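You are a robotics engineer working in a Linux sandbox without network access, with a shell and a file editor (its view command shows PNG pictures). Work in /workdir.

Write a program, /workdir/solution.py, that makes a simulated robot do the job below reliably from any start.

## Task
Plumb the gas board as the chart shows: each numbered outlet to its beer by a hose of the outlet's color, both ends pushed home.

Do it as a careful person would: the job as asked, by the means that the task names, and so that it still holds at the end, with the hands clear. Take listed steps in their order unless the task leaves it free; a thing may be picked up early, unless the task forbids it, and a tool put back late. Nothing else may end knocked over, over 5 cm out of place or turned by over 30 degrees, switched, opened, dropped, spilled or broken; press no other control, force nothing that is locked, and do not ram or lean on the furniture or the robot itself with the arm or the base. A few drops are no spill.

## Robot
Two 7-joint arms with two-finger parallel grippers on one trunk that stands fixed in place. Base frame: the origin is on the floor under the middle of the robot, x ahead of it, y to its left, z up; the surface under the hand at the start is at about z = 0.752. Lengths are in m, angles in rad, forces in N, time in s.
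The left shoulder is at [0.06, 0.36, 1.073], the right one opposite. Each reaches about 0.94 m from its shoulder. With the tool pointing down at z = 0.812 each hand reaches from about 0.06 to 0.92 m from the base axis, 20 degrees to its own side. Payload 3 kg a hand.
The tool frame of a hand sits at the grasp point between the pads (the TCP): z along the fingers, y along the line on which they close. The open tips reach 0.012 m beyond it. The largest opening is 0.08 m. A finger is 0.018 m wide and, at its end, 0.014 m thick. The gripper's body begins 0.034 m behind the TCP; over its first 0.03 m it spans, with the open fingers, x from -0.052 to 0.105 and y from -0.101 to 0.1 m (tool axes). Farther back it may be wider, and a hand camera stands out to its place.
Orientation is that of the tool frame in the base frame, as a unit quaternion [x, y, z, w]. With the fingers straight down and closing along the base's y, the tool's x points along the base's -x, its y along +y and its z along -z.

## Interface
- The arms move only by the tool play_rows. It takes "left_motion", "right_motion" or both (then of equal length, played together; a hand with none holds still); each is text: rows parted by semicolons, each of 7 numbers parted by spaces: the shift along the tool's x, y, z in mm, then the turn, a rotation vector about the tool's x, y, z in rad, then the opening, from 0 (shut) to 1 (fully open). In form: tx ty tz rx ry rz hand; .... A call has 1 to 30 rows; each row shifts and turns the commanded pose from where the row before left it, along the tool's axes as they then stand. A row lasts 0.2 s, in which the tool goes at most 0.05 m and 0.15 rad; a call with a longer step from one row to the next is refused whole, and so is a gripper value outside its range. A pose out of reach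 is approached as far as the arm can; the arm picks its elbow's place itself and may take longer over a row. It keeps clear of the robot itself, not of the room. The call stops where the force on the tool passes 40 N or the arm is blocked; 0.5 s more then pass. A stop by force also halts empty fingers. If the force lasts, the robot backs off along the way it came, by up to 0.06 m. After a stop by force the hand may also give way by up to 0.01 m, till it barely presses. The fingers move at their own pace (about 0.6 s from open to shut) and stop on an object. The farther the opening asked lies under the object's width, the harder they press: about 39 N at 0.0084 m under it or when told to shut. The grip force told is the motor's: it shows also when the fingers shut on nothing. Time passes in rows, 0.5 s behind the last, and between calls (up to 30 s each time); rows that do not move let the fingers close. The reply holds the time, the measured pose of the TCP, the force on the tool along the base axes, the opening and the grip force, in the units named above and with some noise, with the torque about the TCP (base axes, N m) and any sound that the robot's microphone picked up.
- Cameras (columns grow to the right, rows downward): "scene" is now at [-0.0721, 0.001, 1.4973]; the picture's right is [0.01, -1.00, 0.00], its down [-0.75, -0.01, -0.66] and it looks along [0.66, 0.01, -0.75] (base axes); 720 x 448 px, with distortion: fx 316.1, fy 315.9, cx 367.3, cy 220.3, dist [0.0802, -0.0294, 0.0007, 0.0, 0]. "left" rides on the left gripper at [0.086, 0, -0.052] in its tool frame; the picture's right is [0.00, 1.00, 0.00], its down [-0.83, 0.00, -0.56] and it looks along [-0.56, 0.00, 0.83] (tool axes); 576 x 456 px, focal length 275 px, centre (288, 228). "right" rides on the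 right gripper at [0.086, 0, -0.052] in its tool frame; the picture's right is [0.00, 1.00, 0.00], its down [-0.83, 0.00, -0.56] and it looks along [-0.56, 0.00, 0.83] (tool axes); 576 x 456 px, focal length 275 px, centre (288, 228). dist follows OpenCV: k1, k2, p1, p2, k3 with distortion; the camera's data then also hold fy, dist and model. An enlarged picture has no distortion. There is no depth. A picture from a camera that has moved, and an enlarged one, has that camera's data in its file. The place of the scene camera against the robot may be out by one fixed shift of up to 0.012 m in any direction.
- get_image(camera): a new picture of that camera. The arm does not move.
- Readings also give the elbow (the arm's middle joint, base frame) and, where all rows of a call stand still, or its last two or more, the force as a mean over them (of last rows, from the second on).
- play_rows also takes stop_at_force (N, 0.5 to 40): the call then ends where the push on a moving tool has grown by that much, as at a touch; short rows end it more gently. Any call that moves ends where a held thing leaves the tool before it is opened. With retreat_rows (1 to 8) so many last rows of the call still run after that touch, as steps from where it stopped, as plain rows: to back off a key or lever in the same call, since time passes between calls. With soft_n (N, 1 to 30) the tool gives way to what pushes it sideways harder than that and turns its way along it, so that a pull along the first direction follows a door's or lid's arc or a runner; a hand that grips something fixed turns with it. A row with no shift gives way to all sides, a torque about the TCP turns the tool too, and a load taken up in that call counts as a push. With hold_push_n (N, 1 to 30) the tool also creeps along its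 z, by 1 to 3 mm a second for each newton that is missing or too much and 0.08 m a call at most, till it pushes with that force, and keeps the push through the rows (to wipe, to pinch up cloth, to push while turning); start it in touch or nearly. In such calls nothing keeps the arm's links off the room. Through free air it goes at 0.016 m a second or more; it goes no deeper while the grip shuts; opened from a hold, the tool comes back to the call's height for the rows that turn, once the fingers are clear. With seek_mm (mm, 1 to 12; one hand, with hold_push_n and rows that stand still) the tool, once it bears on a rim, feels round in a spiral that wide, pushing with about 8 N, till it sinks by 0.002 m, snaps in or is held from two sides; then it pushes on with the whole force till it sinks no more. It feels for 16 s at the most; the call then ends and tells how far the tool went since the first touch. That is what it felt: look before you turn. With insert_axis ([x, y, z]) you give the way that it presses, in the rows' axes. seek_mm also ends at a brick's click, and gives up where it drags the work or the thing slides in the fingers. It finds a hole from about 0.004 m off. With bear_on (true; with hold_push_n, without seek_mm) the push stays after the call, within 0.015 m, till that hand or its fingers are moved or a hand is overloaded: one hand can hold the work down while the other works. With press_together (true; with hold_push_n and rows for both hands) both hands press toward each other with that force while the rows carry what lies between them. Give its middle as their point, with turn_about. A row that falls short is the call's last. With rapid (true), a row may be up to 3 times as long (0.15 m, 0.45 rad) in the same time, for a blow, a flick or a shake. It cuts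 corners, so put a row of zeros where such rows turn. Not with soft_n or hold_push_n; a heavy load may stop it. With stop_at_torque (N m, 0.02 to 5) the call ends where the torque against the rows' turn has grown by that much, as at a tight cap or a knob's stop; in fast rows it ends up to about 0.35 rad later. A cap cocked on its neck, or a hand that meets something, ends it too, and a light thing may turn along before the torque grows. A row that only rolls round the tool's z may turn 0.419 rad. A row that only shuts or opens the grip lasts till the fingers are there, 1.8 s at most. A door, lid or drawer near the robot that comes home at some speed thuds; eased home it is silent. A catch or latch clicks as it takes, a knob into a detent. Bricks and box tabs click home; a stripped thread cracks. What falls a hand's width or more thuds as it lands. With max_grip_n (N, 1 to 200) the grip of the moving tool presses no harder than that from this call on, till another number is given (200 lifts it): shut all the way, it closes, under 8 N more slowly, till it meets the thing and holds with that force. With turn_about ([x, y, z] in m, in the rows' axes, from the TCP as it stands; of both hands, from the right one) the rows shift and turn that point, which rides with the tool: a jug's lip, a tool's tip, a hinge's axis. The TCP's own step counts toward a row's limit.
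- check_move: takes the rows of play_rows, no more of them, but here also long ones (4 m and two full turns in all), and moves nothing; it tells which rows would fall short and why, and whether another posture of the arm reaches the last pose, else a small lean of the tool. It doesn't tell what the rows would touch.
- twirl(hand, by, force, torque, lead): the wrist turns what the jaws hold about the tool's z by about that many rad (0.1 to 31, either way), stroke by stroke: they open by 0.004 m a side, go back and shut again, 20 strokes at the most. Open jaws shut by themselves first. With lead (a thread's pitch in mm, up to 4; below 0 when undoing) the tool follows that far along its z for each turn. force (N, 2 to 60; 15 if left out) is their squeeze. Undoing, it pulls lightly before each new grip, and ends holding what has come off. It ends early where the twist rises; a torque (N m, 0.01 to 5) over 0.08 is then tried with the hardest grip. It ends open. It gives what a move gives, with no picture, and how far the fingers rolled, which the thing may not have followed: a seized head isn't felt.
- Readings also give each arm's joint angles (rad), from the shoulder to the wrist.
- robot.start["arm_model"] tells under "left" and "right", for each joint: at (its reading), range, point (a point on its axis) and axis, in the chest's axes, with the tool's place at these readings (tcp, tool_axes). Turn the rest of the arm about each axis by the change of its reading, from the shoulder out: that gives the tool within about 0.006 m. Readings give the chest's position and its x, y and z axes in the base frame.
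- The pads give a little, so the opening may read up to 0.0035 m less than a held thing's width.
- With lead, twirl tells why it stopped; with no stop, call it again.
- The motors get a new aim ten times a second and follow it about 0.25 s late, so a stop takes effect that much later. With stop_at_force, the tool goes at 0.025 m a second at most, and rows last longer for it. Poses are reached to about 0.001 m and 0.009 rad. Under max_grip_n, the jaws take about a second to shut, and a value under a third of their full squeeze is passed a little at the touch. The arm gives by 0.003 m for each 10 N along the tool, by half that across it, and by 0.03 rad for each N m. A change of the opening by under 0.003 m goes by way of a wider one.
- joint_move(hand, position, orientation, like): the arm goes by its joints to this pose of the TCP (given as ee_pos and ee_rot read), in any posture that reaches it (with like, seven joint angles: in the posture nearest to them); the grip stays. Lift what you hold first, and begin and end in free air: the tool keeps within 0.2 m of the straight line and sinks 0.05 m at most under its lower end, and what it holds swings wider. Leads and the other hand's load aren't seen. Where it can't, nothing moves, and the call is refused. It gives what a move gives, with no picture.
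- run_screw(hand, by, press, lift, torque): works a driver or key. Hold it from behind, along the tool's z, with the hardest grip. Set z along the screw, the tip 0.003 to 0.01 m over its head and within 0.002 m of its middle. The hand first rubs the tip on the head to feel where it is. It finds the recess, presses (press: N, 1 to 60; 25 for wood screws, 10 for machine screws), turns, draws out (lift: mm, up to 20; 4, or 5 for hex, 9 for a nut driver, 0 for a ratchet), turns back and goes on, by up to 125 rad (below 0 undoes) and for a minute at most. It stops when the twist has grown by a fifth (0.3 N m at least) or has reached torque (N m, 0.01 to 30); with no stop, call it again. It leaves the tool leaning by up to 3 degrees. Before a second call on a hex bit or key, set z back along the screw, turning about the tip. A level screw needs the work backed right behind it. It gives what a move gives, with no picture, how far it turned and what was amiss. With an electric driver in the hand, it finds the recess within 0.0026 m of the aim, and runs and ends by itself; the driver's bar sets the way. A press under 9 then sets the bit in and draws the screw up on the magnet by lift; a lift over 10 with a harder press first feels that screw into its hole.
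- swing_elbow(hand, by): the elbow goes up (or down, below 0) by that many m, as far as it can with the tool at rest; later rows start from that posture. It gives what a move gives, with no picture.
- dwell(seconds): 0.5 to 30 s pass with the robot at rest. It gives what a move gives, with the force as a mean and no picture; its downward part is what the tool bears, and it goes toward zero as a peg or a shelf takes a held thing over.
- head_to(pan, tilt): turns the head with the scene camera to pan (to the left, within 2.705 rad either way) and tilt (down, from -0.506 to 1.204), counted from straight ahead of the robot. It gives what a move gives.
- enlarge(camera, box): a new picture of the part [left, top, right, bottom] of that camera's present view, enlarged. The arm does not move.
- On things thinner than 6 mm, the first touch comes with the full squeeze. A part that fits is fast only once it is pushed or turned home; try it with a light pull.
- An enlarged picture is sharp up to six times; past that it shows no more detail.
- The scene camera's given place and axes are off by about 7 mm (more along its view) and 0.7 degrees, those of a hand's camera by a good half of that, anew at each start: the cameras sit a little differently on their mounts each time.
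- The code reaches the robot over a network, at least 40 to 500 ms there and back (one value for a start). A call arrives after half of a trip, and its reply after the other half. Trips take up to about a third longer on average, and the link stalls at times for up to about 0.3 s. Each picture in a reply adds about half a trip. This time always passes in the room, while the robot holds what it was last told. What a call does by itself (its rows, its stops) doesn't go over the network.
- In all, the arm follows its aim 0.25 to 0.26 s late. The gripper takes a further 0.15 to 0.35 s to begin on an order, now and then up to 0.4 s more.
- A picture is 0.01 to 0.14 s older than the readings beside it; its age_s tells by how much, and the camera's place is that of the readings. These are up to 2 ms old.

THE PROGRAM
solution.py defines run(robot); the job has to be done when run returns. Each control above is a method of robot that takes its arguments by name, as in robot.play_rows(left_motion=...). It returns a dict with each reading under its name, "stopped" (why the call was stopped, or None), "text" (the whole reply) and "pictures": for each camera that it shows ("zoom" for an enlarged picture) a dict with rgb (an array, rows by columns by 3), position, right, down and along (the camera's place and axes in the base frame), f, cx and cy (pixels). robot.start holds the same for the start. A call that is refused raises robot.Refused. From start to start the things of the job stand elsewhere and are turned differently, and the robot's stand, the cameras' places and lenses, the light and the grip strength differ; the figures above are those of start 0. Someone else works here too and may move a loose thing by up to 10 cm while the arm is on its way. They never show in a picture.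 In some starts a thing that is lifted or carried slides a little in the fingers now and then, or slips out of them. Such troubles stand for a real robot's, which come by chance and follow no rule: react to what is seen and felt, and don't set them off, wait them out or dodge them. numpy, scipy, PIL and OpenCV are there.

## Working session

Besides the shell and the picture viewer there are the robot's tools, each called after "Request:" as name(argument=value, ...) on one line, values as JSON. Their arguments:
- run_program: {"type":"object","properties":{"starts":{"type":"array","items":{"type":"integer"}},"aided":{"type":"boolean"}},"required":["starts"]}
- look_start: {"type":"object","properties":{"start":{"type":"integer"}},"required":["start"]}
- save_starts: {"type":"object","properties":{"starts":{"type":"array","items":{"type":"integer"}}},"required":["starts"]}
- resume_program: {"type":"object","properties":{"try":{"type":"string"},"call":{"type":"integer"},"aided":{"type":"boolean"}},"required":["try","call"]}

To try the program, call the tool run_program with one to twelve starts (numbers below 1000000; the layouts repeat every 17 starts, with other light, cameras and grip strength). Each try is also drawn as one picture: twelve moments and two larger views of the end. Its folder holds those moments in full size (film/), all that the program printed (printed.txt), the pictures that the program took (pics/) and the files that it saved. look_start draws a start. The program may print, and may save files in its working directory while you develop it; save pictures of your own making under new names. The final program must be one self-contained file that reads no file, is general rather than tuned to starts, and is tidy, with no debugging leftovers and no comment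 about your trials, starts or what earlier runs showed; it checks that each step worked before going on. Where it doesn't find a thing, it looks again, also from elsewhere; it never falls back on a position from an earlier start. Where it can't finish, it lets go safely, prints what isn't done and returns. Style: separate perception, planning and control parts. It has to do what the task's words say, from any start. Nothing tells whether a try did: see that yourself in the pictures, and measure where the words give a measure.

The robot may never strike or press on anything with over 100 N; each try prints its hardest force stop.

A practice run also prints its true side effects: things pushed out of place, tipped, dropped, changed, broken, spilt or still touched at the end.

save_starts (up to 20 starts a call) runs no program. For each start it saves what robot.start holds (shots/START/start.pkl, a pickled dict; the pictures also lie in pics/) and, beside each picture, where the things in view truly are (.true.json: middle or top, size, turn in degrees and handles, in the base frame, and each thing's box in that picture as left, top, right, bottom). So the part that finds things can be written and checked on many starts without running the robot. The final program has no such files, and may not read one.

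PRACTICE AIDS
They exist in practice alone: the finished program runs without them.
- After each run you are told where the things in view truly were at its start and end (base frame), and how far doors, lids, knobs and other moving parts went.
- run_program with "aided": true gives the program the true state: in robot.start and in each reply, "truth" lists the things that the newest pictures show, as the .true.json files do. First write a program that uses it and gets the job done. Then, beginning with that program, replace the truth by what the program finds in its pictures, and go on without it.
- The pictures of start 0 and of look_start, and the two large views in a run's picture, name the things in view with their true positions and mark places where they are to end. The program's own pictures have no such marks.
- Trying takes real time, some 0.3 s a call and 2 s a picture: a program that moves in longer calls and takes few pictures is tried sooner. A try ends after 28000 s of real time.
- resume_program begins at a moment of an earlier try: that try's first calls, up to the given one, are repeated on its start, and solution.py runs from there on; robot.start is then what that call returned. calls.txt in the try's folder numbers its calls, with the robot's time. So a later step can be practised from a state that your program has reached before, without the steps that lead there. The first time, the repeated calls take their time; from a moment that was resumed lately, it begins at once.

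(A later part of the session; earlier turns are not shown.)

Request:
run_program(starts=[2,11,9], aided=true)

```text
start 2: the program crashed; ended at 453 s after 223 calls; force stops 4, the hardest at 40 N; side effects: none; picture: runs/007_start2/film.png
truly, at the start (base frame, m): red gas hose middle [0.502, 0.341, 0.744]; red hose plug middle [0.47, 0.251, 0.748], turned -179.0 degrees; red hose plug middle [0.538, 0.252, 0.748], turned -179.0 degrees; red gas hose middle [0.583, -0.414, 0.744]; red hose plug middle [0.581, -0.318, 0.748], turned -20.0 degrees; red hose plug middle [0.645, -0.341, 0.748], turned -20.0 degrees; red gas hose middle [0.769, 0.352, 0.744]; red hose plug middle [0.7, 0.285, 0.748], turned 155.0 degrees; red hose plug middle [0.762, 0.256, 0.748], turned 155.0 degrees; red gas hose middle [0.737, -0.379, 0.744]; red hose plug middle [0.734, -0.283, 0.748], turned -19.0 degrees; red hose plug middle [0.798, -0.305, 0.748], turned -19.0 degrees; blue gas hose middle [0.616, 0.307, 0.744]; blue hose plug middle [0.58, 0.218, 0.748], turned 179.0 degrees; blue hose plug middle [0.648, 0.217, 0.748], turned 179.0 degrees; blue gas hose middle [0.48, -0.44, 0.744]
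truly, at the end (base frame, m): red gas hose middle [0.745, -0.002, 0.753]; red hose plug middle [0.67, 0.068, 0.76], turned 26.0 degrees; red gas hose middle [0.497, -0.039, 0.764]; red hose plug middle [0.544, -0.145, 0.782], turned -179.0 degrees; red hose plug middle [0.388, -0.08, 0.732], turned 128.0 degrees; red gas hose middle [0.691, -0.013, 0.763]; red hose plug middle [0.72, 0.085, 0.781], turned 0.0 degrees; red hose plug middle [0.627, 0.062, 0.76], turned 18.0 degrees; red gas hose middle [0.737, -0.379, 0.744]; red hose plug middle [0.734, -0.283, 0.748], turned -19.0 degrees; red hose plug middle [0.798, -0.305, 0.748], turned -19.0 degrees; blue gas hose middle [0.674, -0.009, 0.776]; blue hose plug middle [0.588, 0.085, 0.782], turned 1.0 degrees; blue hose plug middle [0.711, -0.137, 0.761], turned -179.0 degrees; blue gas hose middle [0.48, -0.44, 0.744]; blue hose plug middle [0.463, -0.346, 0.748], turned -10.0 degrees
one []
[362.9] grip left off [0.     0.0001 0.0001] F [0.3, 0.1, -0.2] [0.09, -0.36, 0.28] op 0.017   []
[372.1] over left off [ 0.0008  0.0008 -0.001 ] F [-0.2, 0.3, -0.5]  op 0.0169   []
[376.2] pre left off [-0.0014  0.002  -0.0003] F [-0.4, 0.6, -0.4]  op 0.0168   []
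[378.8] push left off [0. 0. 0.] F [-1.1, 7.9, 4.4]  op 0.0167 snap stopped in row 1 (left hand): the force on the tool changed by as much as was asked; the commanded pose now lies on the row's line, as far along as the tool got []
  tip [0.0002 0.0136 0.0006]
[396.3] seek left off [0. 0. 0.] F [-2.5, -7.3, 1.5] [-0.61, -8.01, 0.84] op 0.0144   ['the left tool went since the first touch: [0.001, 0.0012, 0.0024]']
  tip [-0.0002  0.0146  0.002 ]
loose [(array([-0.1565,  0.0149,  0.0127]), np.float64(131.0), 74)]
[412.0] above right off [0.0006 0.0006 0.0015] F [-0.6, 0.3, -0.5]  op 0.0345   []
[418.1] down right off [0. 0. 0.] F [0.4, -1.4, 2.4]  op 0.0345  stopped in row 1 (right hand): the force on the tool changed by as much as was asked; the commanded pose now lies on the row's line, as far along as the tool got []
[419.6] grip right off [0.0001 0.0003 0.    ] F [0.4, 0.4, 3.4] [0.47, -0.12, 2.87] op 0.0146   []
[424.8] over right off [ 0.0003 -0.0009 -0.0012] F [-0.6, -1.0, -0.9]  op 0.0146   []
[427.0] low right off [ 0.0001 -0.0006 -0.0005] F [0.3, 0.6, -0.2]  op 0.0146   []
[428.2] pre right off [-0.0001 -0.001  -0.0009] F [-0.5, -0.6, 0.5]  op 0.0146   []
[430.6] push right off [0. 0. 0.] F [1.0, 2.9, 0.0]  op 0.0145  stopped in row 1 (right hand): the force on the tool changed by as much as was asked; the commanded pose now lies on the row's line, as far along as the tool got []
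  tip [-0.0003  0.0015 -0.0012]
[442.8] seek right off [0. 0. 0.] F [-0.1, 1.7, -0.1] [-0.09, 8.37, -0.32] op 0.0145  stopped in row 2 (right hand): it sank and bears again, or is held from two sides; the commanded pose is now the measured one ['the right tool went since the first touch: [-0.0031, -0.0063, -0.0053]']
  tip [-0.0035 -0.0048 -0.0077]
Traceback (most recent call last):
  File "solution.py", line 34, in run
    try: job(b)
         ~~~^^^
  File "solution.py", line 44, in job
    plug=min(P,key=lambda p:p.p[0]); print('==',pair,plug.p)
ValueError: min() iterable argument is empty

start 11: the program crashed; ended at 375 s after 225 calls; force stops 0; side effects: none; picture: runs/007_start11/film.png
truly, at the start (base frame, m): red gas hose middle [0.503, 0.465, 0.744]; red hose plug middle [0.458, 0.381, 0.748], turned 173.0 degrees; red hose plug middle [0.526, 0.372, 0.748], turned 173.0 degrees; red gas hose middle [0.601, -0.329, 0.744]; red hose plug middle [0.573, -0.238, 0.748], turned -4.0 degrees; red hose plug middle [0.641, -0.242, 0.748], turned -4.0 degrees; red gas hose middle [0.759, 0.401, 0.744]; red hose plug middle [0.698, 0.328, 0.748], turned 161.0 degrees; red hose plug middle [0.762, 0.306, 0.748], turned 161.0 degrees; red gas hose middle [0.716, -0.338, 0.744]; red hose plug middle [0.701, -0.244, 0.748], turned -11.0 degrees; red hose plug middle [0.767, -0.257, 0.748], turned -11.0 degrees; blue gas hose middle [0.599, 0.439, 0.744]; blue hose plug middle [0.582, 0.345, 0.748], turned -169.0 degrees; blue hose plug middle [0.649, 0.357, 0.748], turned -170.0 degrees; blue gas hose middle [0.489, -0.337, 0.744]
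truly, at the end (base frame, m): red gas hose middle [0.704, 0.055, 0.769]; red hose plug middle [0.72, 0.185, 0.782], turned 0.0 degrees; red hose plug middle [0.632, -0.045, 0.782], turned 180.0 degrees; red gas hose middle [0.63, 0.107, 0.759]; red hose plug middle [0.584, 0.176, 0.764], turned 18.0 degrees; red hose plug middle [0.564, 0.16, 0.76], turned 66.0 degrees; red gas hose middle [0.734, 0.079, 0.776]; red hose plug middle [0.676, 0.185, 0.782], turned 0.0 degrees; red hose plug middle [0.72, -0.045, 0.782], turned -180.0 degrees; red gas hose middle [0.49, 0.039, 0.783]; red hose plug middle [0.5, -0.045, 0.782], turned -180.0 degrees; red hose plug middle [0.541, -0.025, 0.764], turned -120.0 degrees; blue gas hose middle [0.634, 0.083, 0.776]; blue hose plug middle [0.545, 0.181, 0.782], turned 2.0 degrees; blue hose plug middle [0.676, -0.045, 0.782], turned 180.0 degrees; blue gas hose middle [0.489, -0.337, 0.744]
off [ 0.0004 -0.0002  0.    ] F [0.2, 0.6, -0.7]  op 0.0168   []
[324.9] pre left off [ 0.0018  0.0002 -0.0017] F [-0.3, -0.2, -0.2]  op 0.0168   []
[326.5] push left off [0. 0. 0.] F [0.3, -2.9, -0.6]  op 0.0168  stopped in row 1 (left hand): the force on the tool changed by as much as was asked; the commanded pose now lies on the row's line, as far along as the tool got []
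  tip [ 0.0022  0.0005 -0.0009]
[332.8] seek left off [0. 0. 0.] F [0.8, -1.2, -0.3] [-1.7, -8.41, -3.41] op 0.0156  stopped in row 2 (left hand): it sank and bears again, or is held from two sides; the commanded pose is now the measured one ['the left tool went since the first touch: [-0.002, 0.0105, 0.0001]']
  tip [-0.0002  0.011  -0.001 ]
loose [(array([-0.1702,  0.0581, -0.0039]), np.float64(119.0), 74)]
[345.9] above right off [-0.0006 -0.0015 -0.0029] F [0.1, 0.2, 0.7]  op 0.0342   []
[349.8] down right off [0. 0. 0.] F [0.2, -0.8, 1.1]  op 0.0342  stopped in row 1 (right hand): the force on the tool changed by as much as was asked; the commanded pose now lies on the row's line, as far along as the tool got []
[350.9] grip right off [ 0.0001 -0.0001  0.0002] F [-0.8, -0.3, 0.5] [-0.41, 0.1, 0.82] op 0.0161   []
[356.3] over right off [ 0.003  -0.0002  0.0039] F [0.2, -0.9, 0.9]  op 0.0161   []
[357.9] low right off [0.0002 0.0013 0.0022] F [0.9, -0.5, 0.1]  op 0.0161   []
[358.9] pre right off [0.0002 0.0022 0.0024] F [-0.4, 0.8, 0.1]  op 0.0161   []
[361.2] push right off [0. 0. 0.] F [-1.0, -0.9, -1.0]  op 0.0146 snap stopped in row 1 (right hand): the force on the tool changed by as much as was asked; the commanded pose now lies on the row's line, as far along as the tool got []
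  tip [ 0.0001 -0.011   0.0055]
[366.8] seek right off [0. 0. 0.] F [1.2, 1.4, -1.6] [0.6, 7.88, -0.34] op 0.0145  stopped in row 2 (right hand): it sank and bears again, or is held from two sides; the commanded pose is now the measured one ['the right tool went since the first touch: [0.0002, -0.0003, 0.0006]']
  tip [ 0.0001 -0.0113  0.0056]
Traceback (most recent call last):
  File "solution.py", line 34, in run
    try: job(b)
         ~~~^^^
  File "solution.py", line 44, in job
    plug=min(P,key=lambda p:p.p[0]); print('==',pair,plug.p)
ValueError: min() iterable argument is empty

start 9: the program crashed; ended at 397 s after 223 calls; force stops 2, the hardest at 44 N; side effects: none; picture: runs/007_start9/film.png
truly, at the start (base frame, m): red gas hose middle [0.506, 0.257, 0.744]; red hose plug middle [0.512, 0.162, 0.748], turned -156.0 degrees; red hose plug middle [0.574, 0.19, 0.748], turned -156.0 degrees; red gas hose middle [0.701, -0.478, 0.744]; red hose plug middle [0.631, -0.411, 0.748], turned 25.0 degrees; red hose plug middle [0.693, -0.382, 0.748], turned 26.0 degrees; red gas hose middle [0.795, 0.254, 0.744]; red hose plug middle [0.77, 0.162, 0.748], turned -174.0 degrees; red hose plug middle [0.838, 0.168, 0.748], turned -175.0 degrees; red gas hose middle [0.821, -0.423, 0.744]; red hose plug middle [0.772, -0.341, 0.748], turned 10.0 degrees; red hose plug middle [0.838, -0.328, 0.748], turned 11.0 degrees; blue gas hose middle [0.674, 0.304, 0.744]; blue hose plug middle [0.652, 0.211, 0.748], turned -173.0 degrees; blue hose plug middle [0.719, 0.22, 0.748], turned -173.0 degrees; blue gas hose middle [0.489, -0.443, 0.744]
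truly, at the end (base frame, m): red gas hose middle [0.754, -0.096, 0.773]; red hose plug middle [0.77, 0.035, 0.782], turned 0.0 degrees; red hose plug middle [0.682, -0.195, 0.782], turned 179.0 degrees; red gas hose middle [0.676, -0.078, 0.768]; red hose plug middle [0.639, -0.195, 0.782], turned 178.0 degrees; red hose plug middle [0.638, 0.035, 0.782], turned 0.0 degrees; red gas hose middle [0.781, -0.07, 0.768]; red hose plug middle [0.726, 0.035, 0.782], turned 0.0 degrees; red hose plug middle [0.77, -0.195, 0.782], turned -180.0 degrees; red gas hose middle [0.551, -0.103, 0.802]; red hose plug middle [0.55, -0.195, 0.782], turned 179.0 degrees; red hose plug middle [0.568, -0.154, 0.772], turned -102.0 degrees; blue gas hose middle [0.682, -0.059, 0.776]; blue hose plug middle [0.595, 0.035, 0.782], turned 2.0 degrees; blue hose plug middle [0.724, -0.187, 0.761], turned -176.0 degrees; blue gas hose middle [0.489, -0.443, 0.744]
[0.3, 0.1, 0.2]  op 0.0001   []
[319.6] push left off [ 0.0015 -0.0015 -0.0013] F [3.8, -5.6, -2.0]  op 0.0001   []
  tip [ 0.0015  0.0225 -0.0014]
== (4, 1) [0.651  0.2189 0.748 ]
[333.5] above left off [ 0.0013 -0.0003 -0.0008] F [-0.1, 0.2, 0.5]  op 0.034   []
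[338.1] down left off [ 0.0032 -0.001   0.0001] F [-0.2, 0.3, -0.8]  op 0.034   []
[339.5] grip left off [ 0.0031 -0.001   0.0001] F [0.6, 0.3, 1.2] [-0.05, 0.04, 0.02] op 0.0164   []
[348.2] over left off [ 0.0027 -0.0015 -0.0012] F [-0.7, 0.0, 0.1]  op 0.0164   []
[351.7] pre left off [ 0.0027 -0.0016 -0.0007] F [-0.6, 0.3, -0.6]  op 0.0164   []
[353.9] push left off [0. 0. 0.] F [-2.5, -10.2, -1.8]  op 0.0164 snap  []
  tip [-0.0004  0.0164  0.    ]
loose [(array([-0.1669,  0.0673, -0.0014]), np.float64(115.0), 75)]
[367.5] above right off [-0.0016  0.0011  0.0022] F [0.6, -0.6, 0.1]  op 0.0342   []
[372.4] down right off [0. 0. 0.] F [0.4, -0.4, 0.0]  op 0.0342  stopped in row 1 (right hand): the force on the tool changed by as much as was asked; the commanded pose now lies on the row's line, as far along as the tool got []
[373.7] grip right off [0.     0.     0.0001] F [0.6, 0.9, 0.1] [-0.15, 0.17, 0.26] op 0.0156   []
[379.0] over right off [-0.0014 -0.0008 -0.0013] F [-4.6, 1.0, 1.3]  op 0.0161   []
[380.9] low right off [-0.001  -0.0004 -0.0008] F [-0.7, 1.2, 0.6]  op 0.0162   []
[382.0] pre right off [-0.0015  0.0006 -0.0012] F [-0.7, 1.2, -0.3]  op 0.0162   []
[384.0] push right off [0. 0. 0.] F [-1.3, 1.5, 0.7]  op 0.0162  stopped in row 1 (right hand): the force on the tool changed by as much as was asked; the commanded pose now lies on the row's line, as far along as the tool got []
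  tip [-0.0014 -0.0005 -0.0009]
[387.9] seek right off [0. 0. 0.] F [-0.7, 4.0, -0.5] [-0.9, 8.37, -0.66] op 0.0154  stopped in row 2 (right hand): it sank and bears again, or is held from two sides; the commanded pose is now the measured one ['the right tool went since the first touch: [-0.0034, -0.0071, -0.0001]']
  tip [-0.004  -0.0073 -0.0029]
Traceback (most recent call last):
  File "solution.py", line 34, in run
    try: job(b)
         ~~~^^^
  File "solution.py", line 44, in job
    plug=min(P,key=lambda p:p.p[0]); print('==',pair,plug.p)
ValueError: min() iterable argument is empty
```

```bash
cd /workdir; ls; ls dev runs; cat dev/p0_head.py dev/p1_dims.py
```

```text
dev
pics
runs
shots
solution.py
start0
tmp
dev:
__pycache__
aid.py
build.sh
core.py
geo.py
lib0.py
mont.py
p0_head.py
p1_dims.py
p2_view.py
p5_ctl.py
t_ba.py
t_board.py
t_prof.py

runs:
002_start1
003_start0
004_start0
005_start0
006_start0
006_start13
006_start16
006_start8
007_start11
007_start2
007_start9
"""Plumb the gas board: join each numbered outlet to its beer with a hose of the outlet's colour.

Parts: geometry, the things' measures, perception, planning, control, and the job itself.
Lengths are in m, angles in rad, forces in N, all in the base frame unless said otherwise.
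"""
import itertools
from dataclasses import dataclass, field

import cv2
import numpy as np
from scipy import ndimage
from scipy.optimize import least_squares, linear_sum_assignment
from scipy.spatial import cKDTree
from scipy.spatial.transform import Rotation

HANDS = ("left", "right")
UP = np.array([0.0, 0.0, 1.0])


# ----------------------------------------------------------------------------------------------
# Geometry
# ----------------------------------------------------------------------------------------------

def unit(v):
    v = np.asarray(v, float)
    return v / np.maximum(np.linalg.norm(v, axis=-1, keepdims=True), 1e-12)


def wrap(angle):
    return (angle + np.pi) % (2 * np.pi) - np.pi


def turn(rotvec):
    return Rotation.from_rotvec(rotvec).as_matrix()


def level(heading):
    """The level unit vector with this heading."""
    return np.array([np.cos(heading), np.sin(heading), 0.0])


def heading_of(v):
    return float(np.arctan2(v[1], v[0]))


@dataclass
class Pose:
    """A frame: origin p, axes in the columns of R."""
    p: np.ndarray
    R: np.ndarray

    def __matmul__(self, other):
        return Pose(self.p + self.R @ other.p, self.R @ other.R)

    def inverse(self):
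        return Pose(-self.R.T @ self.p, self.R.T)

    def apply(self, points):
        return np.asarray(points, float) @ self.R.T + self.p

    def local(self, points):
        return (np.asarray(points, float) - self.p) @ self.R

    def shifted(self, by):
        return Pose(self.p + by, self.R)

    def nudged(self, six):
        """This frame, shifted and turned along its own axes."""
        return self @ Pose(np.asarray(six[:3], float), turn(six[3:6]))


def tool_down(position, heading, pitch=0.0, roll=0.0):
    """Fingers down, the camera looking along the heading; pitch turns its view downward."""
    R = turn(UP * heading) @ np.diag([-1.0, 1.0, -1.0]) @ turn([roll, 0, 0]) @ turn([0, pitch, 0])
    return Pose(np.asarray(position, float), R)


# ----------------------------------------------------------------------------------------------
# Measures of the things
# ----------------------------------------------------------------------------------------------

# The board's frame lies on its plate, midway between the sockets: x along the bars, y toward the
# numbered one. Whatever differs between the bars is listed for OUTLETS, then for BEERS.
OUTLETS, BEERS = 0, 1
SIDE = (1.0, -1.0)
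PLATE_Z = 0.752                      # about; where the search for the board begins
PLATE_THICKNESS = 0.012
BAR_TOP = 0.0465
SOCKET_X = 0.044 * (2.5 - np.arange(6))
SOCKET_Y, SOCKET_Z = 0.125, 0.030    # the mouths
LABEL_Y = (0.1525, -0.158)
LABEL_HALF = ((0.017, 0.015), (0.0155, 0.025))

# The hand camera on its mount, in the tool frame.
CAMERA = Pose(np.array([0.086, 0.0, -0.052]),
              np.array([[0.0, -0.827, -0.562], [1.0, 0.0, 0.0], [0.0, -0.562, 0.827]]))


def looking_at(target, distance, heading, pitch):
    """The tool pose from which the hand camera has the target in the middle of its picture."""
    tool = tool_down(np.zeros(3), heading, pitch)
    return tool.shifted(target - (tool @ CAMERA).apply([0, 0, distance]))
```

```bash
cd /workdir; cat dev/p2_view.py dev/p5_ctl.py
```

```text
# ----------------------------------------------------------------------------------------------
# Perception: pictures
# ----------------------------------------------------------------------------------------------

class View:
    """A picture without distortion, and the pose of its camera (right, down, along)."""

    def __init__(self, picture, mount_error=None):
        self.rgb = picture["rgb"]
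        axes = np.array([picture[k] for k in ("right", "down", "along")], float).T
        self.told = Pose(np.array(picture["position"], float),
                         Rotation.from_matrix(axes).as_matrix())
        self.pose = self.told if mount_error is None else self.told.nudged(mount_error)
        self.f = picture["f"]
        self.centre = np.array([picture["cx"], picture["cy"]]) - 0.5

    def project(self, points, pose=None):
        q = (pose or self.pose).local(points)
        return self.centre + self.f * q[..., :2] / np.maximum(q[..., 2:], 1e-3)

    def rays(self, pixels):
        q = (np.asarray(pixels, float) - self.centre) / self.f
        return unit(np.concatenate([q, np.ones_like(q[..., :1])], -1) @ self.pose.R.T)

    def at_height(self, pixels, z):
        d = self.rays(pixels)
        return self.pose.p + d * ((z - self.pose.p[2]) / d[..., 2:])

    def shows(self, pixels, margin=0):
        h, w = self.rgb.shape[:2]
        u, v = pixels[..., 0], pixels[..., 1]
        return (u >= margin) & (u <= w - 1 - margin) & (v >= margin) & (v <= h - 1 - margin)

    def sample(self, points, image=None):
        """The picture (or a map made from it) at a 2-d array of points in the room."""
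        uv = self.project(points).astype(np.float32)
        return cv2.remap(self.rgb if image is None else image, uv[..., 0], uv[..., 1],
                         cv2.INTER_LINEAR, borderMode=cv2.BORDER_CONSTANT)


class Grid:
    """A level grid over the table: rows along x, columns along y."""

    def __init__(self, low, high, step):
        self.low, self.step = np.asarray(low, float)[:2], step
        self.axes = [np.arange(a, b, step) for a, b in zip(low[:2], high[:2])]

    def points(self, z):
        x, y = np.meshgrid(*self.axes, indexing="ij")
        return np.stack([x, y, np.full_like(x, z)], -1)

    def place(self, cell):
        return self.low + self.step * np.asarray(cell, float)


def ramp(x, low, high):
    return np.clip((x - low) / (high - low), 0, 1).astype(np.float32)


def hose_colours(rgb):
    """How red and how blue each pixel is, from 0 to 1."""
    r, g, b = np.moveaxis(rgb.astype(np.float32), -1, 0) + 8
    return {"red": ramp((r - g) / r, 0.40, 0.60) * ramp((g - b) / (abs(r - b) + 1), 0.40, 0.25),
            "blue": ramp((b - r) / b, 0.25, 0.50)}


def box_mean(image, step, x, y, half_x, half_y):
    """At each cell of a grid's image, the mean over a box whose middle lies x, y from the cell."""
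    size = [2 * round(half / step - 0.5) + 1 for half in (half_y, half_x)]
    return np.roll(cv2.blur(image, size), (-round(x / step), -round(y / step)), (0, 1))


# ----------------------------------------------------------------------------------------------
# Perception: the board, and the cameras' true places
# ----------------------------------------------------------------------------------------------

def label_strength(rgb, bar):
    """High on a bar's labels (coloured for outlets, white for beers) and low around them."""
    c = rgb.astype(np.float32) + 10
    if bar == BEERS:
        return np.sqrt(c.min(-1) / 255)
    yellow = np.clip(np.minimum(c[..., 0], c[..., 1]) - c[..., 2], 0, None)
    return (abs(c[..., 0] - c[..., 2]) - yellow) / c.max(-1)


def label_borders(strength, step, bar, band):
    """For a label about each cell, the fall in strength across each of its four borders."""
    hx, hy = LABEL_HALF[bar]
    borders = []
    for sx, sy in ((1, 0), (-1, 0), (0, 1), (0, -1)):
        size = (band if sx else hx - 0.003, band if sy else hy - 0.003)
        inner, outer = (box_mean(strength, step, sx * (hx + d), sy * (hy + d), *size)
                        for d in (-band, band))
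        borders.append(inner - outer)
    return borders


def find_board(view):
    """The board's rough frame by its two rows of labels, or None."""
    grid = Grid((-0.45, -0.7), (0.45, 0.7), 0.003)
    best, board = 0.2, None
    for heading in np.radians(np.arange(-40, 41, 2.5)):
        frame = Pose(np.array([0.7, 0.0, PLATE_Z]), turn(UP * heading))
        top, score = view.sample(frame.apply(grid.points(BAR_TOP))), 0
        for bar in (OUTLETS, BEERS):
            borders = label_borders(label_strength(top, bar), grid.step, bar, 0.003)
            label = np.mean(borders, 0) + np.minimum(borders[0], borders[1])
            label = np.sqrt(np.clip(cv2.dilate(label, np.ones((3, 3))), 0, 0.3))
            for x in SOCKET_X:
                offset = (-round(x / grid.step), -round(LABEL_Y[bar] / grid.step))
                score = score + np.roll(label, offset, (0, 1)) / 12
        score = cv2.blur(score, (3, 3))
        cell = np.unravel_index(score.argmax(), score.shape)
        if score[cell] > best:
            best, board = score[cell], frame.nudged([*grid.place(cell), 0, 0, 0, 0])
    return board


def peak(values):
    """Where a row of values is highest, to a fraction of a step; None if at either end."""
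    k = int(np.argmax(values))
    if k in (0, len(values) - 1):
        return None
    before, top, after = values[k - 1:k + 2]
    return k + (before - after) / min(2 * (before + after - 2 * top), -1e-9)


def label_marks(view, board, reach):
    """The labels whose four borders show, as (middle in the board's frame, pixel)."""
    marks, step, near = [], 0.0005, 5
    for bar, (hx, hy) in enumerate(LABEL_HALF):
        rim = np.array([hx, hy]) + reach + 0.008
        grid = Grid([SOCKET_X[-1], LABEL_Y[bar]] - rim, [SOCKET_X[0], LABEL_Y[bar]] + rim, step)
        strength = label_strength(view.sample(board.apply(grid.points(BAR_TOP))), bar)
        borders = label_borders(strength, step, bar, 0.001)
        whole, n = np.sum(borders, 0), int(reach / step)
        cells = np.round(([[x, LABEL_Y[bar]] for x in SOCKET_X] - grid.low) / step).astype(int)
        row = sum(whole[i - n:i + n + 1, j - n:j + n + 1] for i, j in cells)
        cells += np.array(np.unravel_index(row.argmax(), row.shape)) - n
        for x, (i, j) in zip(SOCKET_X, cells):
            across = [b[i - near:i + near + 1, j] for b in borders[:2]]
            across += [b[i, j - near:j + near + 1] for b in borders[2:]]
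            peaks = [peak(values) for values in across]
            if None in peaks or min(values.max() for values in across) < 0.04:
                continue
            peaks = np.reshape(peaks, (2, 2)) - near
            if np.ptp(peaks, axis=1).max() * step < 0.002:
                seen = np.append(grid.place((i, j) + peaks.mean(1)), BAR_TOP)
                marks.append(([x, LABEL_Y[bar], BAR_TOP], view.project(board.apply(seen))))
    return marks


def calibrate(views, board):
    """Fit the board's frame and each camera's mount error to the labels in all views.

    Returns the frame, the errors, and for each camera how many marks agree with the fit.
    """
    cameras = list(views)
    spread = np.array([[0.008] * 3 + [0.012] * 3 if camera == "scene" else [0.004] * 3 + [0.007] * 3
                       for camera in cameras])

    def unpack(x):
        return Pose(x[:3], turn(UP * x[3])), dict(zip(cameras, x[4:].reshape(-1, 6)))

    def misses(x, found):
        frame, errors = unpack(x)
        return [view.project(frame.apply(points), view.told.nudged(errors[camera])) - pixels
                for camera, view, points, pixels in found]

    def residuals(x, found):
        return np.concatenate([m.ravel() for m in misses(x, found)] + [0.25 * x[4:] / spread.ravel()])

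    x = np.concatenate([board.p, [heading_of(board.R[:, 0])], np.zeros(spread.size)])
    for reach, scale in ((0.035, 2.0), (0.008, 0.7), (0.002, 0.4)):
        (board, errors), found = unpack(x), []
        for camera in cameras:
            for view in views[camera]:
                view.pose = view.told.nudged(errors[camera])
                marks = label_marks(view, board, reach)
                if marks:
                    found.append((camera, view, *map(np.array, zip(*marks))))
        x = least_squares(residuals, x, args=(found,), loss="cauchy", f_scale=scale, x_scale=1e-3).x
    agreeing = dict.fromkeys(cameras, 0)
    for (camera, *_), miss in zip(found, misses(x, found)):
        agreeing[camera] += int((np.linalg.norm(miss, axis=1) < 1.0).sum())
    return *unpack(x), agreeing


class Body:
    """The arms and cameras. It keeps the commanded pose of each hand, since rows start there."""

    def __init__(self, robot):
        self.robot = robot
        self.reading = robot.start
        self.aim = {hand: self.pose(hand) for hand in HANDS}
        self.grip = {hand: 1.0 for hand in HANDS}
        self.mount_error = {hand: np.zeros(6) for hand in HANDS}

    def pose(self, hand):
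        return Pose(np.array(self.reading[hand + "_ee_pos"], float),
                    Rotation.from_quat(self.reading[hand + "_ee_rot"]).as_matrix())

    def look(self, camera, box=None):
        if box is None:
            picture = self.robot.get_image(camera=camera)["pictures"][camera]
        else:
            picture = self.robot.enlarge(camera=camera, box=[int(v) for v in box])["pictures"]["zoom"]
        return View(picture, self.mount_error.get(camera))

    @staticmethod
    def rows(start, poses, grip):
        rows = []
        for pose in poses:
            step = start.inverse() @ pose
            numbers = [*(1000 * step.p), *Rotation.from_matrix(step.R).as_rotvec(), grip]
            rows.append(" ".join(f"{v:.5f}" for v in numbers))
            start = pose
        return ";".join(rows)

    def play(self, paths, **options):
        count = max(len(path) for path in paths.values())
        paths = {hand: path + path[-1:] * (count - len(path)) for hand, path in paths.items()}
        for first in range(0, count, 30):
            part = {hand: path[first:first + 30] for hand, path in paths.items()}
            motions = {hand + "_motion": self.rows(self.aim[hand], poses, self.grip[hand])
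                       for hand, poses in part.items()}
            self.reading = self.robot.play_rows(**motions, **options)
            short = [hand for hand, poses in part.items()
                     if self.reading["stopped"] or not close(self.pose(hand), poses[-1])]
            for hand, poses in part.items():
                self.aim[hand] = self.pose(hand) if hand in short else poses[-1]
            if short:
                return False
        return True

    def move(self, goals, rest=0, **options):
        return self.play({hand: glide(self.aim[hand], poses) + poses[-1:] * rest
                          for hand, poses in goals.items()}, **options)

    def set_grip(self, hand, opening):
        self.grip[hand] = opening / 0.08
        self.play({hand: [self.aim[hand]]})


def close(a, b, shift=0.006, angle=0.04):
    return (np.linalg.norm(a.p - b.p) < shift
            and Rotation.from_matrix(a.R.T @ b.R).magnitude() < angle)


def glide(start, goals, shift=0.045, angle=0.14):
    """Row poses along straight legs through the goals, easing in and out."""
    knots = [start] + list(goals)
    turns = [Rotation.from_matrix(a.R.T @ b.R).as_rotvec() for a, b in zip(knots, knots[1:])]
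    lengths = [max(np.linalg.norm(b.p - a.p) / shift, np.linalg.norm(t) / angle, 1e-6)
               for a, b, t in zip(knots, knots[1:], turns)]
    ends = np.cumsum([0.0] + lengths)
    count = int(np.ceil(ends[-1])) + (2 if ends[-1] > 1 else 0)
    speeds = np.minimum(1.0, np.minimum(np.arange(1, count + 1), np.arange(count, 0, -1)) / 2)
    poses = []
    for s in np.cumsum(speeds) / speeds.sum() * ends[-1]:
        k = min(int(np.searchsorted(ends, s, "right")) - 1, len(lengths) - 1)
        t = (s - ends[k]) / lengths[k]
        a, b = knots[k], knots[k + 1]
        poses.append(Pose(a.p + t * (b.p - a.p), a.R @ turn(t * turns[k])))
    return poses
```

```bash
cd /workdir; cat dev/aid.py solution.py; cat dev/build.sh dev/mont.py
```

```text
import sys,pickle,time,json; sys.path.insert(0,'/workdir/dev')
from core import *
np.set_printoptions(precision=4,suppress=True,linewidth=200)
rad=np.radians
PARK={'left':tool_down([0.36,0.54,1.05],0),'right':tool_down([0.36,-0.56,1.05],0)}
class Rec:
    """records pictures with their truth"""
    def __init__(s,robot): s.r=robot; s.start=robot.start; s.Refused=robot.Refused; s.log=[]; s.tag=''
    def __getattr__(s,n):
        def f(**k):
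            r=getattr(s.r,n)(**k)
            if n in('get_image','enlarge'):
                p=dict(list(r['pictures'].values())[0]); p['rgb']=cv2.imencode('.png',p['rgb'])[1]
                s.log.append(dict(tag=s.tag,camera=k['camera'],pic=p,truth=r.get('truth'))); s.truth=r.get('truth')
            return r
        return f
def box(v0,pts):
    uv=v0.project(pts); return [*uv.min(0),*uv.max(0)]
def setup(b):
    b.move({h:[PARK[h]] for h in HANDS})
    b.reading=b.robot.head_to(pan=0,tilt=0.75)
    b.v0=View(b.robot.get_image(camera='scene')['pictures']['scene'])
    board=find_board(b.look('scene',[120,60,600,360]))
    V={'scene':[b.look('scene',box(b.v0,board.apply([[x,y,0.05] for x in(-.16,.16) for y in (-.19,.19)])))]}
    for h,s in zip(HANDS,SIDE):
        V[h]=[]
        for k,(y,d,hd,pt) in enumerate([(0.15,0.22,0,12),(0.15,0.22,55,8),(0.06,0.30,-70,5),(0.15,0.19,-80,15)]):
            g=looking_at(board.apply([0,s*y,BAR_TOP]),d,s*rad(hd),rad(pt))
            ok=b.move({h:[Pose(np.array([g.p[0]-0.05,g.p[1],1.02]),g.R)]*(k==0)+[g]},rest=2)
            if not ok: print('short',h,k,b.reading['text'])
            V[h].append(b.look(h))
        b.move({h:[b.aim[h].shifted(0.1*UP),PARK[h]]})
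    board,err,n=calibrate(V,board); b.mount_error=err
    print('board',board.p,heading_of(board.R[:,0]),n,err)
    return board
def plugs(truth):
    out=[]
    for t in truth:
        if 'plug' in t['name']:
            h=rad(t['yaw']+90); out.append((t['name'].split()[0],Pose(np.array(t['centre'])-0.008*level(h),turn(UP*h)),t['tilt']))
    return out
def say(b,h,what):
    r=b.reading
    print(f"[{r['clock']}] {what} {h} off",(b.pose(h).p-b.aim[h].p),'F',r[h+'_contact_force'],r.get(h+'_mean force',''),'op',r[h+'_opening'],r.get('heard',''),r['stopped'] or '',[l for l in r['text'].split('\n') if 'went' in l or 'short' in l or 'reach' in l])
import sys; sys.path.insert(0,'/workdir/dev')
from aid import *
GRIP=tool_down([0,0,0.0068],np.pi,rad(12))
def lean(plug,roll):
    # roll about the plug's axis so that the hand leans toward the robot
    s=np.sign(plug.R[0,1]) or 1
    return plug@Pose(np.zeros(3),turn([s*roll,0,0]))
def pick(b,h,plug,via):
    g=plug@GRIP
    b.grip[h]=0.034/0.08
    ok=b.move({h:via+[g.shifted(UP*0.10)]},rest=1); say(b,h,'above')
    b.robot.tag='above'; b.look(h)
    b.move({h:[g.shifted(UP*0.04)]},rest=1); b.robot.tag='near'; b.look(h)
    b.move({h:[g.shifted(UP*0.015)]})
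    b.move({h:[g]},stop_at_force=6); say(b,h,'down')
    b.set_grip(h,0); say(b,h,'grip')
def socket(board,bar,k,gap):
    f=board@Pose(np.array([SOCKET_X[k],SIDE[bar]*(SOCKET_Y-0.0325-gap),SOCKET_Z]),turn(UP*SIDE[bar]*np.pi/2))
    return lean(f,rad(10 if k<2 else 0))
def insert(b,h,board,bar,k):
    b.move({h:[socket(board,bar,k,0.004)@GRIP]},rest=1); say(b,h,'pre')
    b.robot.tag='pre'; b.look(h,[168,250,408,440])
    b.move({h:[socket(board,bar,k,-0.024)@GRIP]},stop_at_force=18); say(b,h,'push')
    d=board.local((b.pose(h)@GRIP.inverse()).apply([0.0325,0,0])); print('  tip',d-[SOCKET_X[k],SIDE[bar]*SOCKET_Y,SOCKET_Z])
    if abs(d[1])-SOCKET_Y<0.014:
        b.play({h:[b.aim[h]]*2},hold_push_n=20,seek_mm=4,insert_axis=[float(v) for v in GRIP.R[0]]); say(b,h,'seek')
        d=board.local((b.pose(h)@GRIP.inverse()).apply([0.0325,0,0])); print('  tip',d-[SOCKET_X[k],SIDE[bar]*SOCKET_Y,SOCKET_Z])
    b.robot.tag='home'; b.look(h,[168,250,408,440])
    b.move({h:[b.pose(h)]})
    b.set_grip(h,0.03)
    b.move({h:[b.aim[h].shifted(UP*0.1)]})
def run(robot):
    b=Body(Rec(robot))
    try: job(b)
    finally: pickle.dump(dict(log=b.robot.log,err=b.mount_error,board=b.board),open('D.pkl','wb'))
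def job(b):
    board=b.board=setup(b)
    def view(y0,y1):
        b.robot.tag='survey'
        b.look('scene',box(b.v0,board.apply([[x,y,0.0] for x in(-.24,.28) for y in (y0,y1)]))); return plugs(b.robot.truth)
    for pair,colour,bar in [((0,2),'red',0),((1,0),'red',0),((3,3),'red',1),((2,5),'red',1),((4,1),'blue',0),((5,4),'blue',1)]:
        s=SIDE[bar]; h=HANDS[bar]; o=HANDS[1-bar]; k=pair[bar]
        P=[p for c,p,t in view(s*0.2,s*0.5) if c==colour and s*board.local(p.p)[1]>0.2]
        plug=min(P,key=lambda p:p.p[0]); print('==',pair,plug.p)
        pick(b,h,plug,[Pose(np.array([0.5,plug.p[1],1.0]),(plug@GRIP).R)])
        g=b.aim[h]
        hi=socket(board,bar,k,0.05)
        mid=Pose(np.array([0.56,(g.p[1]+hi.p[1])/2,1.04]),turn(UP*np.pi))@GRIP
        b.move({h:[g.shifted(UP*0.28)]}); b.robot.tag='held'; b.look(h,[168,250,408,440])
        b.move({h:[mid,hi.shifted(UP*0.25)@GRIP]}); say(b,h,'over')
        b.move({h:[socket(board,bar,k,0.03).shifted(UP*0.03)@GRIP,socket(board,bar,k,0.015)@GRIP]})
        insert(b,h,board,bar,k)
        b.move({h:[b.aim[h].shifted(UP*0.1+[-0.1,0,0]),PARK[h]]})
        P=[(p,t) for c,p,t in view(-0.17,0.17) if c==colour and abs(board.local(p.p)[1])<0.2]
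        P=[(p,t) for p,t in P if min(np.linalg.norm(p.p-socket(board,r,j,-0.016).p) for r in(0,1) for j in range(6))>0.006]
        print('loose',[(board.local(p.p),np.degrees(heading_of(p.R[:,0])),t) for p,t in P])
        plug=P[0][0]; k2=pair[1-bar]
        pick(b,o,plug,[Pose(np.array([0.5,plug.p[1]-s*0.1,1.0]),(plug@GRIP).R)])
        x1,x2=SOCKET_X[k],SOCKET_X[k2]
        w=[plug.shifted(UP*0.06), board@Pose(np.array([x1-0.14,0,0.075]),turn(UP*np.pi)),
           board@Pose(np.array([(x1-0.1+x2)/2,-s*0.065,0.075]),turn(UP*(np.pi+s*rad(70)))),socket(board,1-bar,k2,0.015).shifted(UP*0.045)]
        b.move({o:[p@GRIP for p in w]}); say(b,o,'over')
        b.robot.tag='held'; b.look(o,[168,250,408,440])
        b.move({o:[socket(board,1-bar,k2,0.012)@GRIP]}); say(b,o,'low')
        insert(b,o,board,1-bar,k2)
        b.move({o:[b.aim[o].shifted(UP*0.1+[-0.1,0,0]),PARK[o]]})
    view(-0.17,0.17)
#!/bin/bash
cd /workdir; cat dev/p[0-9]_*.py > dev/core.py
import sys, numpy as np
from PIL import Image, ImageDraw
def mont(files,out,cols=3,scale=1.0):
    ims=[Image.open(f).convert('RGB') if isinstance(f,str) else Image.fromarray(f) for f in files]
    w=int(max(i.width for i in ims)*scale);h=int(max(i.height for i in ims)*scale)
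    rows=(len(ims)+cols-1)//cols
    M=Image.new('RGB',(w*cols,h*rows))
    for k,i in enumerate(ims):
        if scale!=1: i=i.resize((int(i.width*scale),int(i.height*scale)),Image.LANCZOS)
        M.paste(i,((k%cols)*w,(k//cols)*h))
        if isinstance(files[k],str): ImageDraw.Draw(M).text(((k%cols)*w+3,(k//cols)*h+3),files[k].split('/')[-1],fill=(255,255,0))
    M.save(out)
if __name__=='__main__':
    mont(sys.argv[4:],sys.argv[1],int(sys.argv[2]),float(sys.argv[3]))
```

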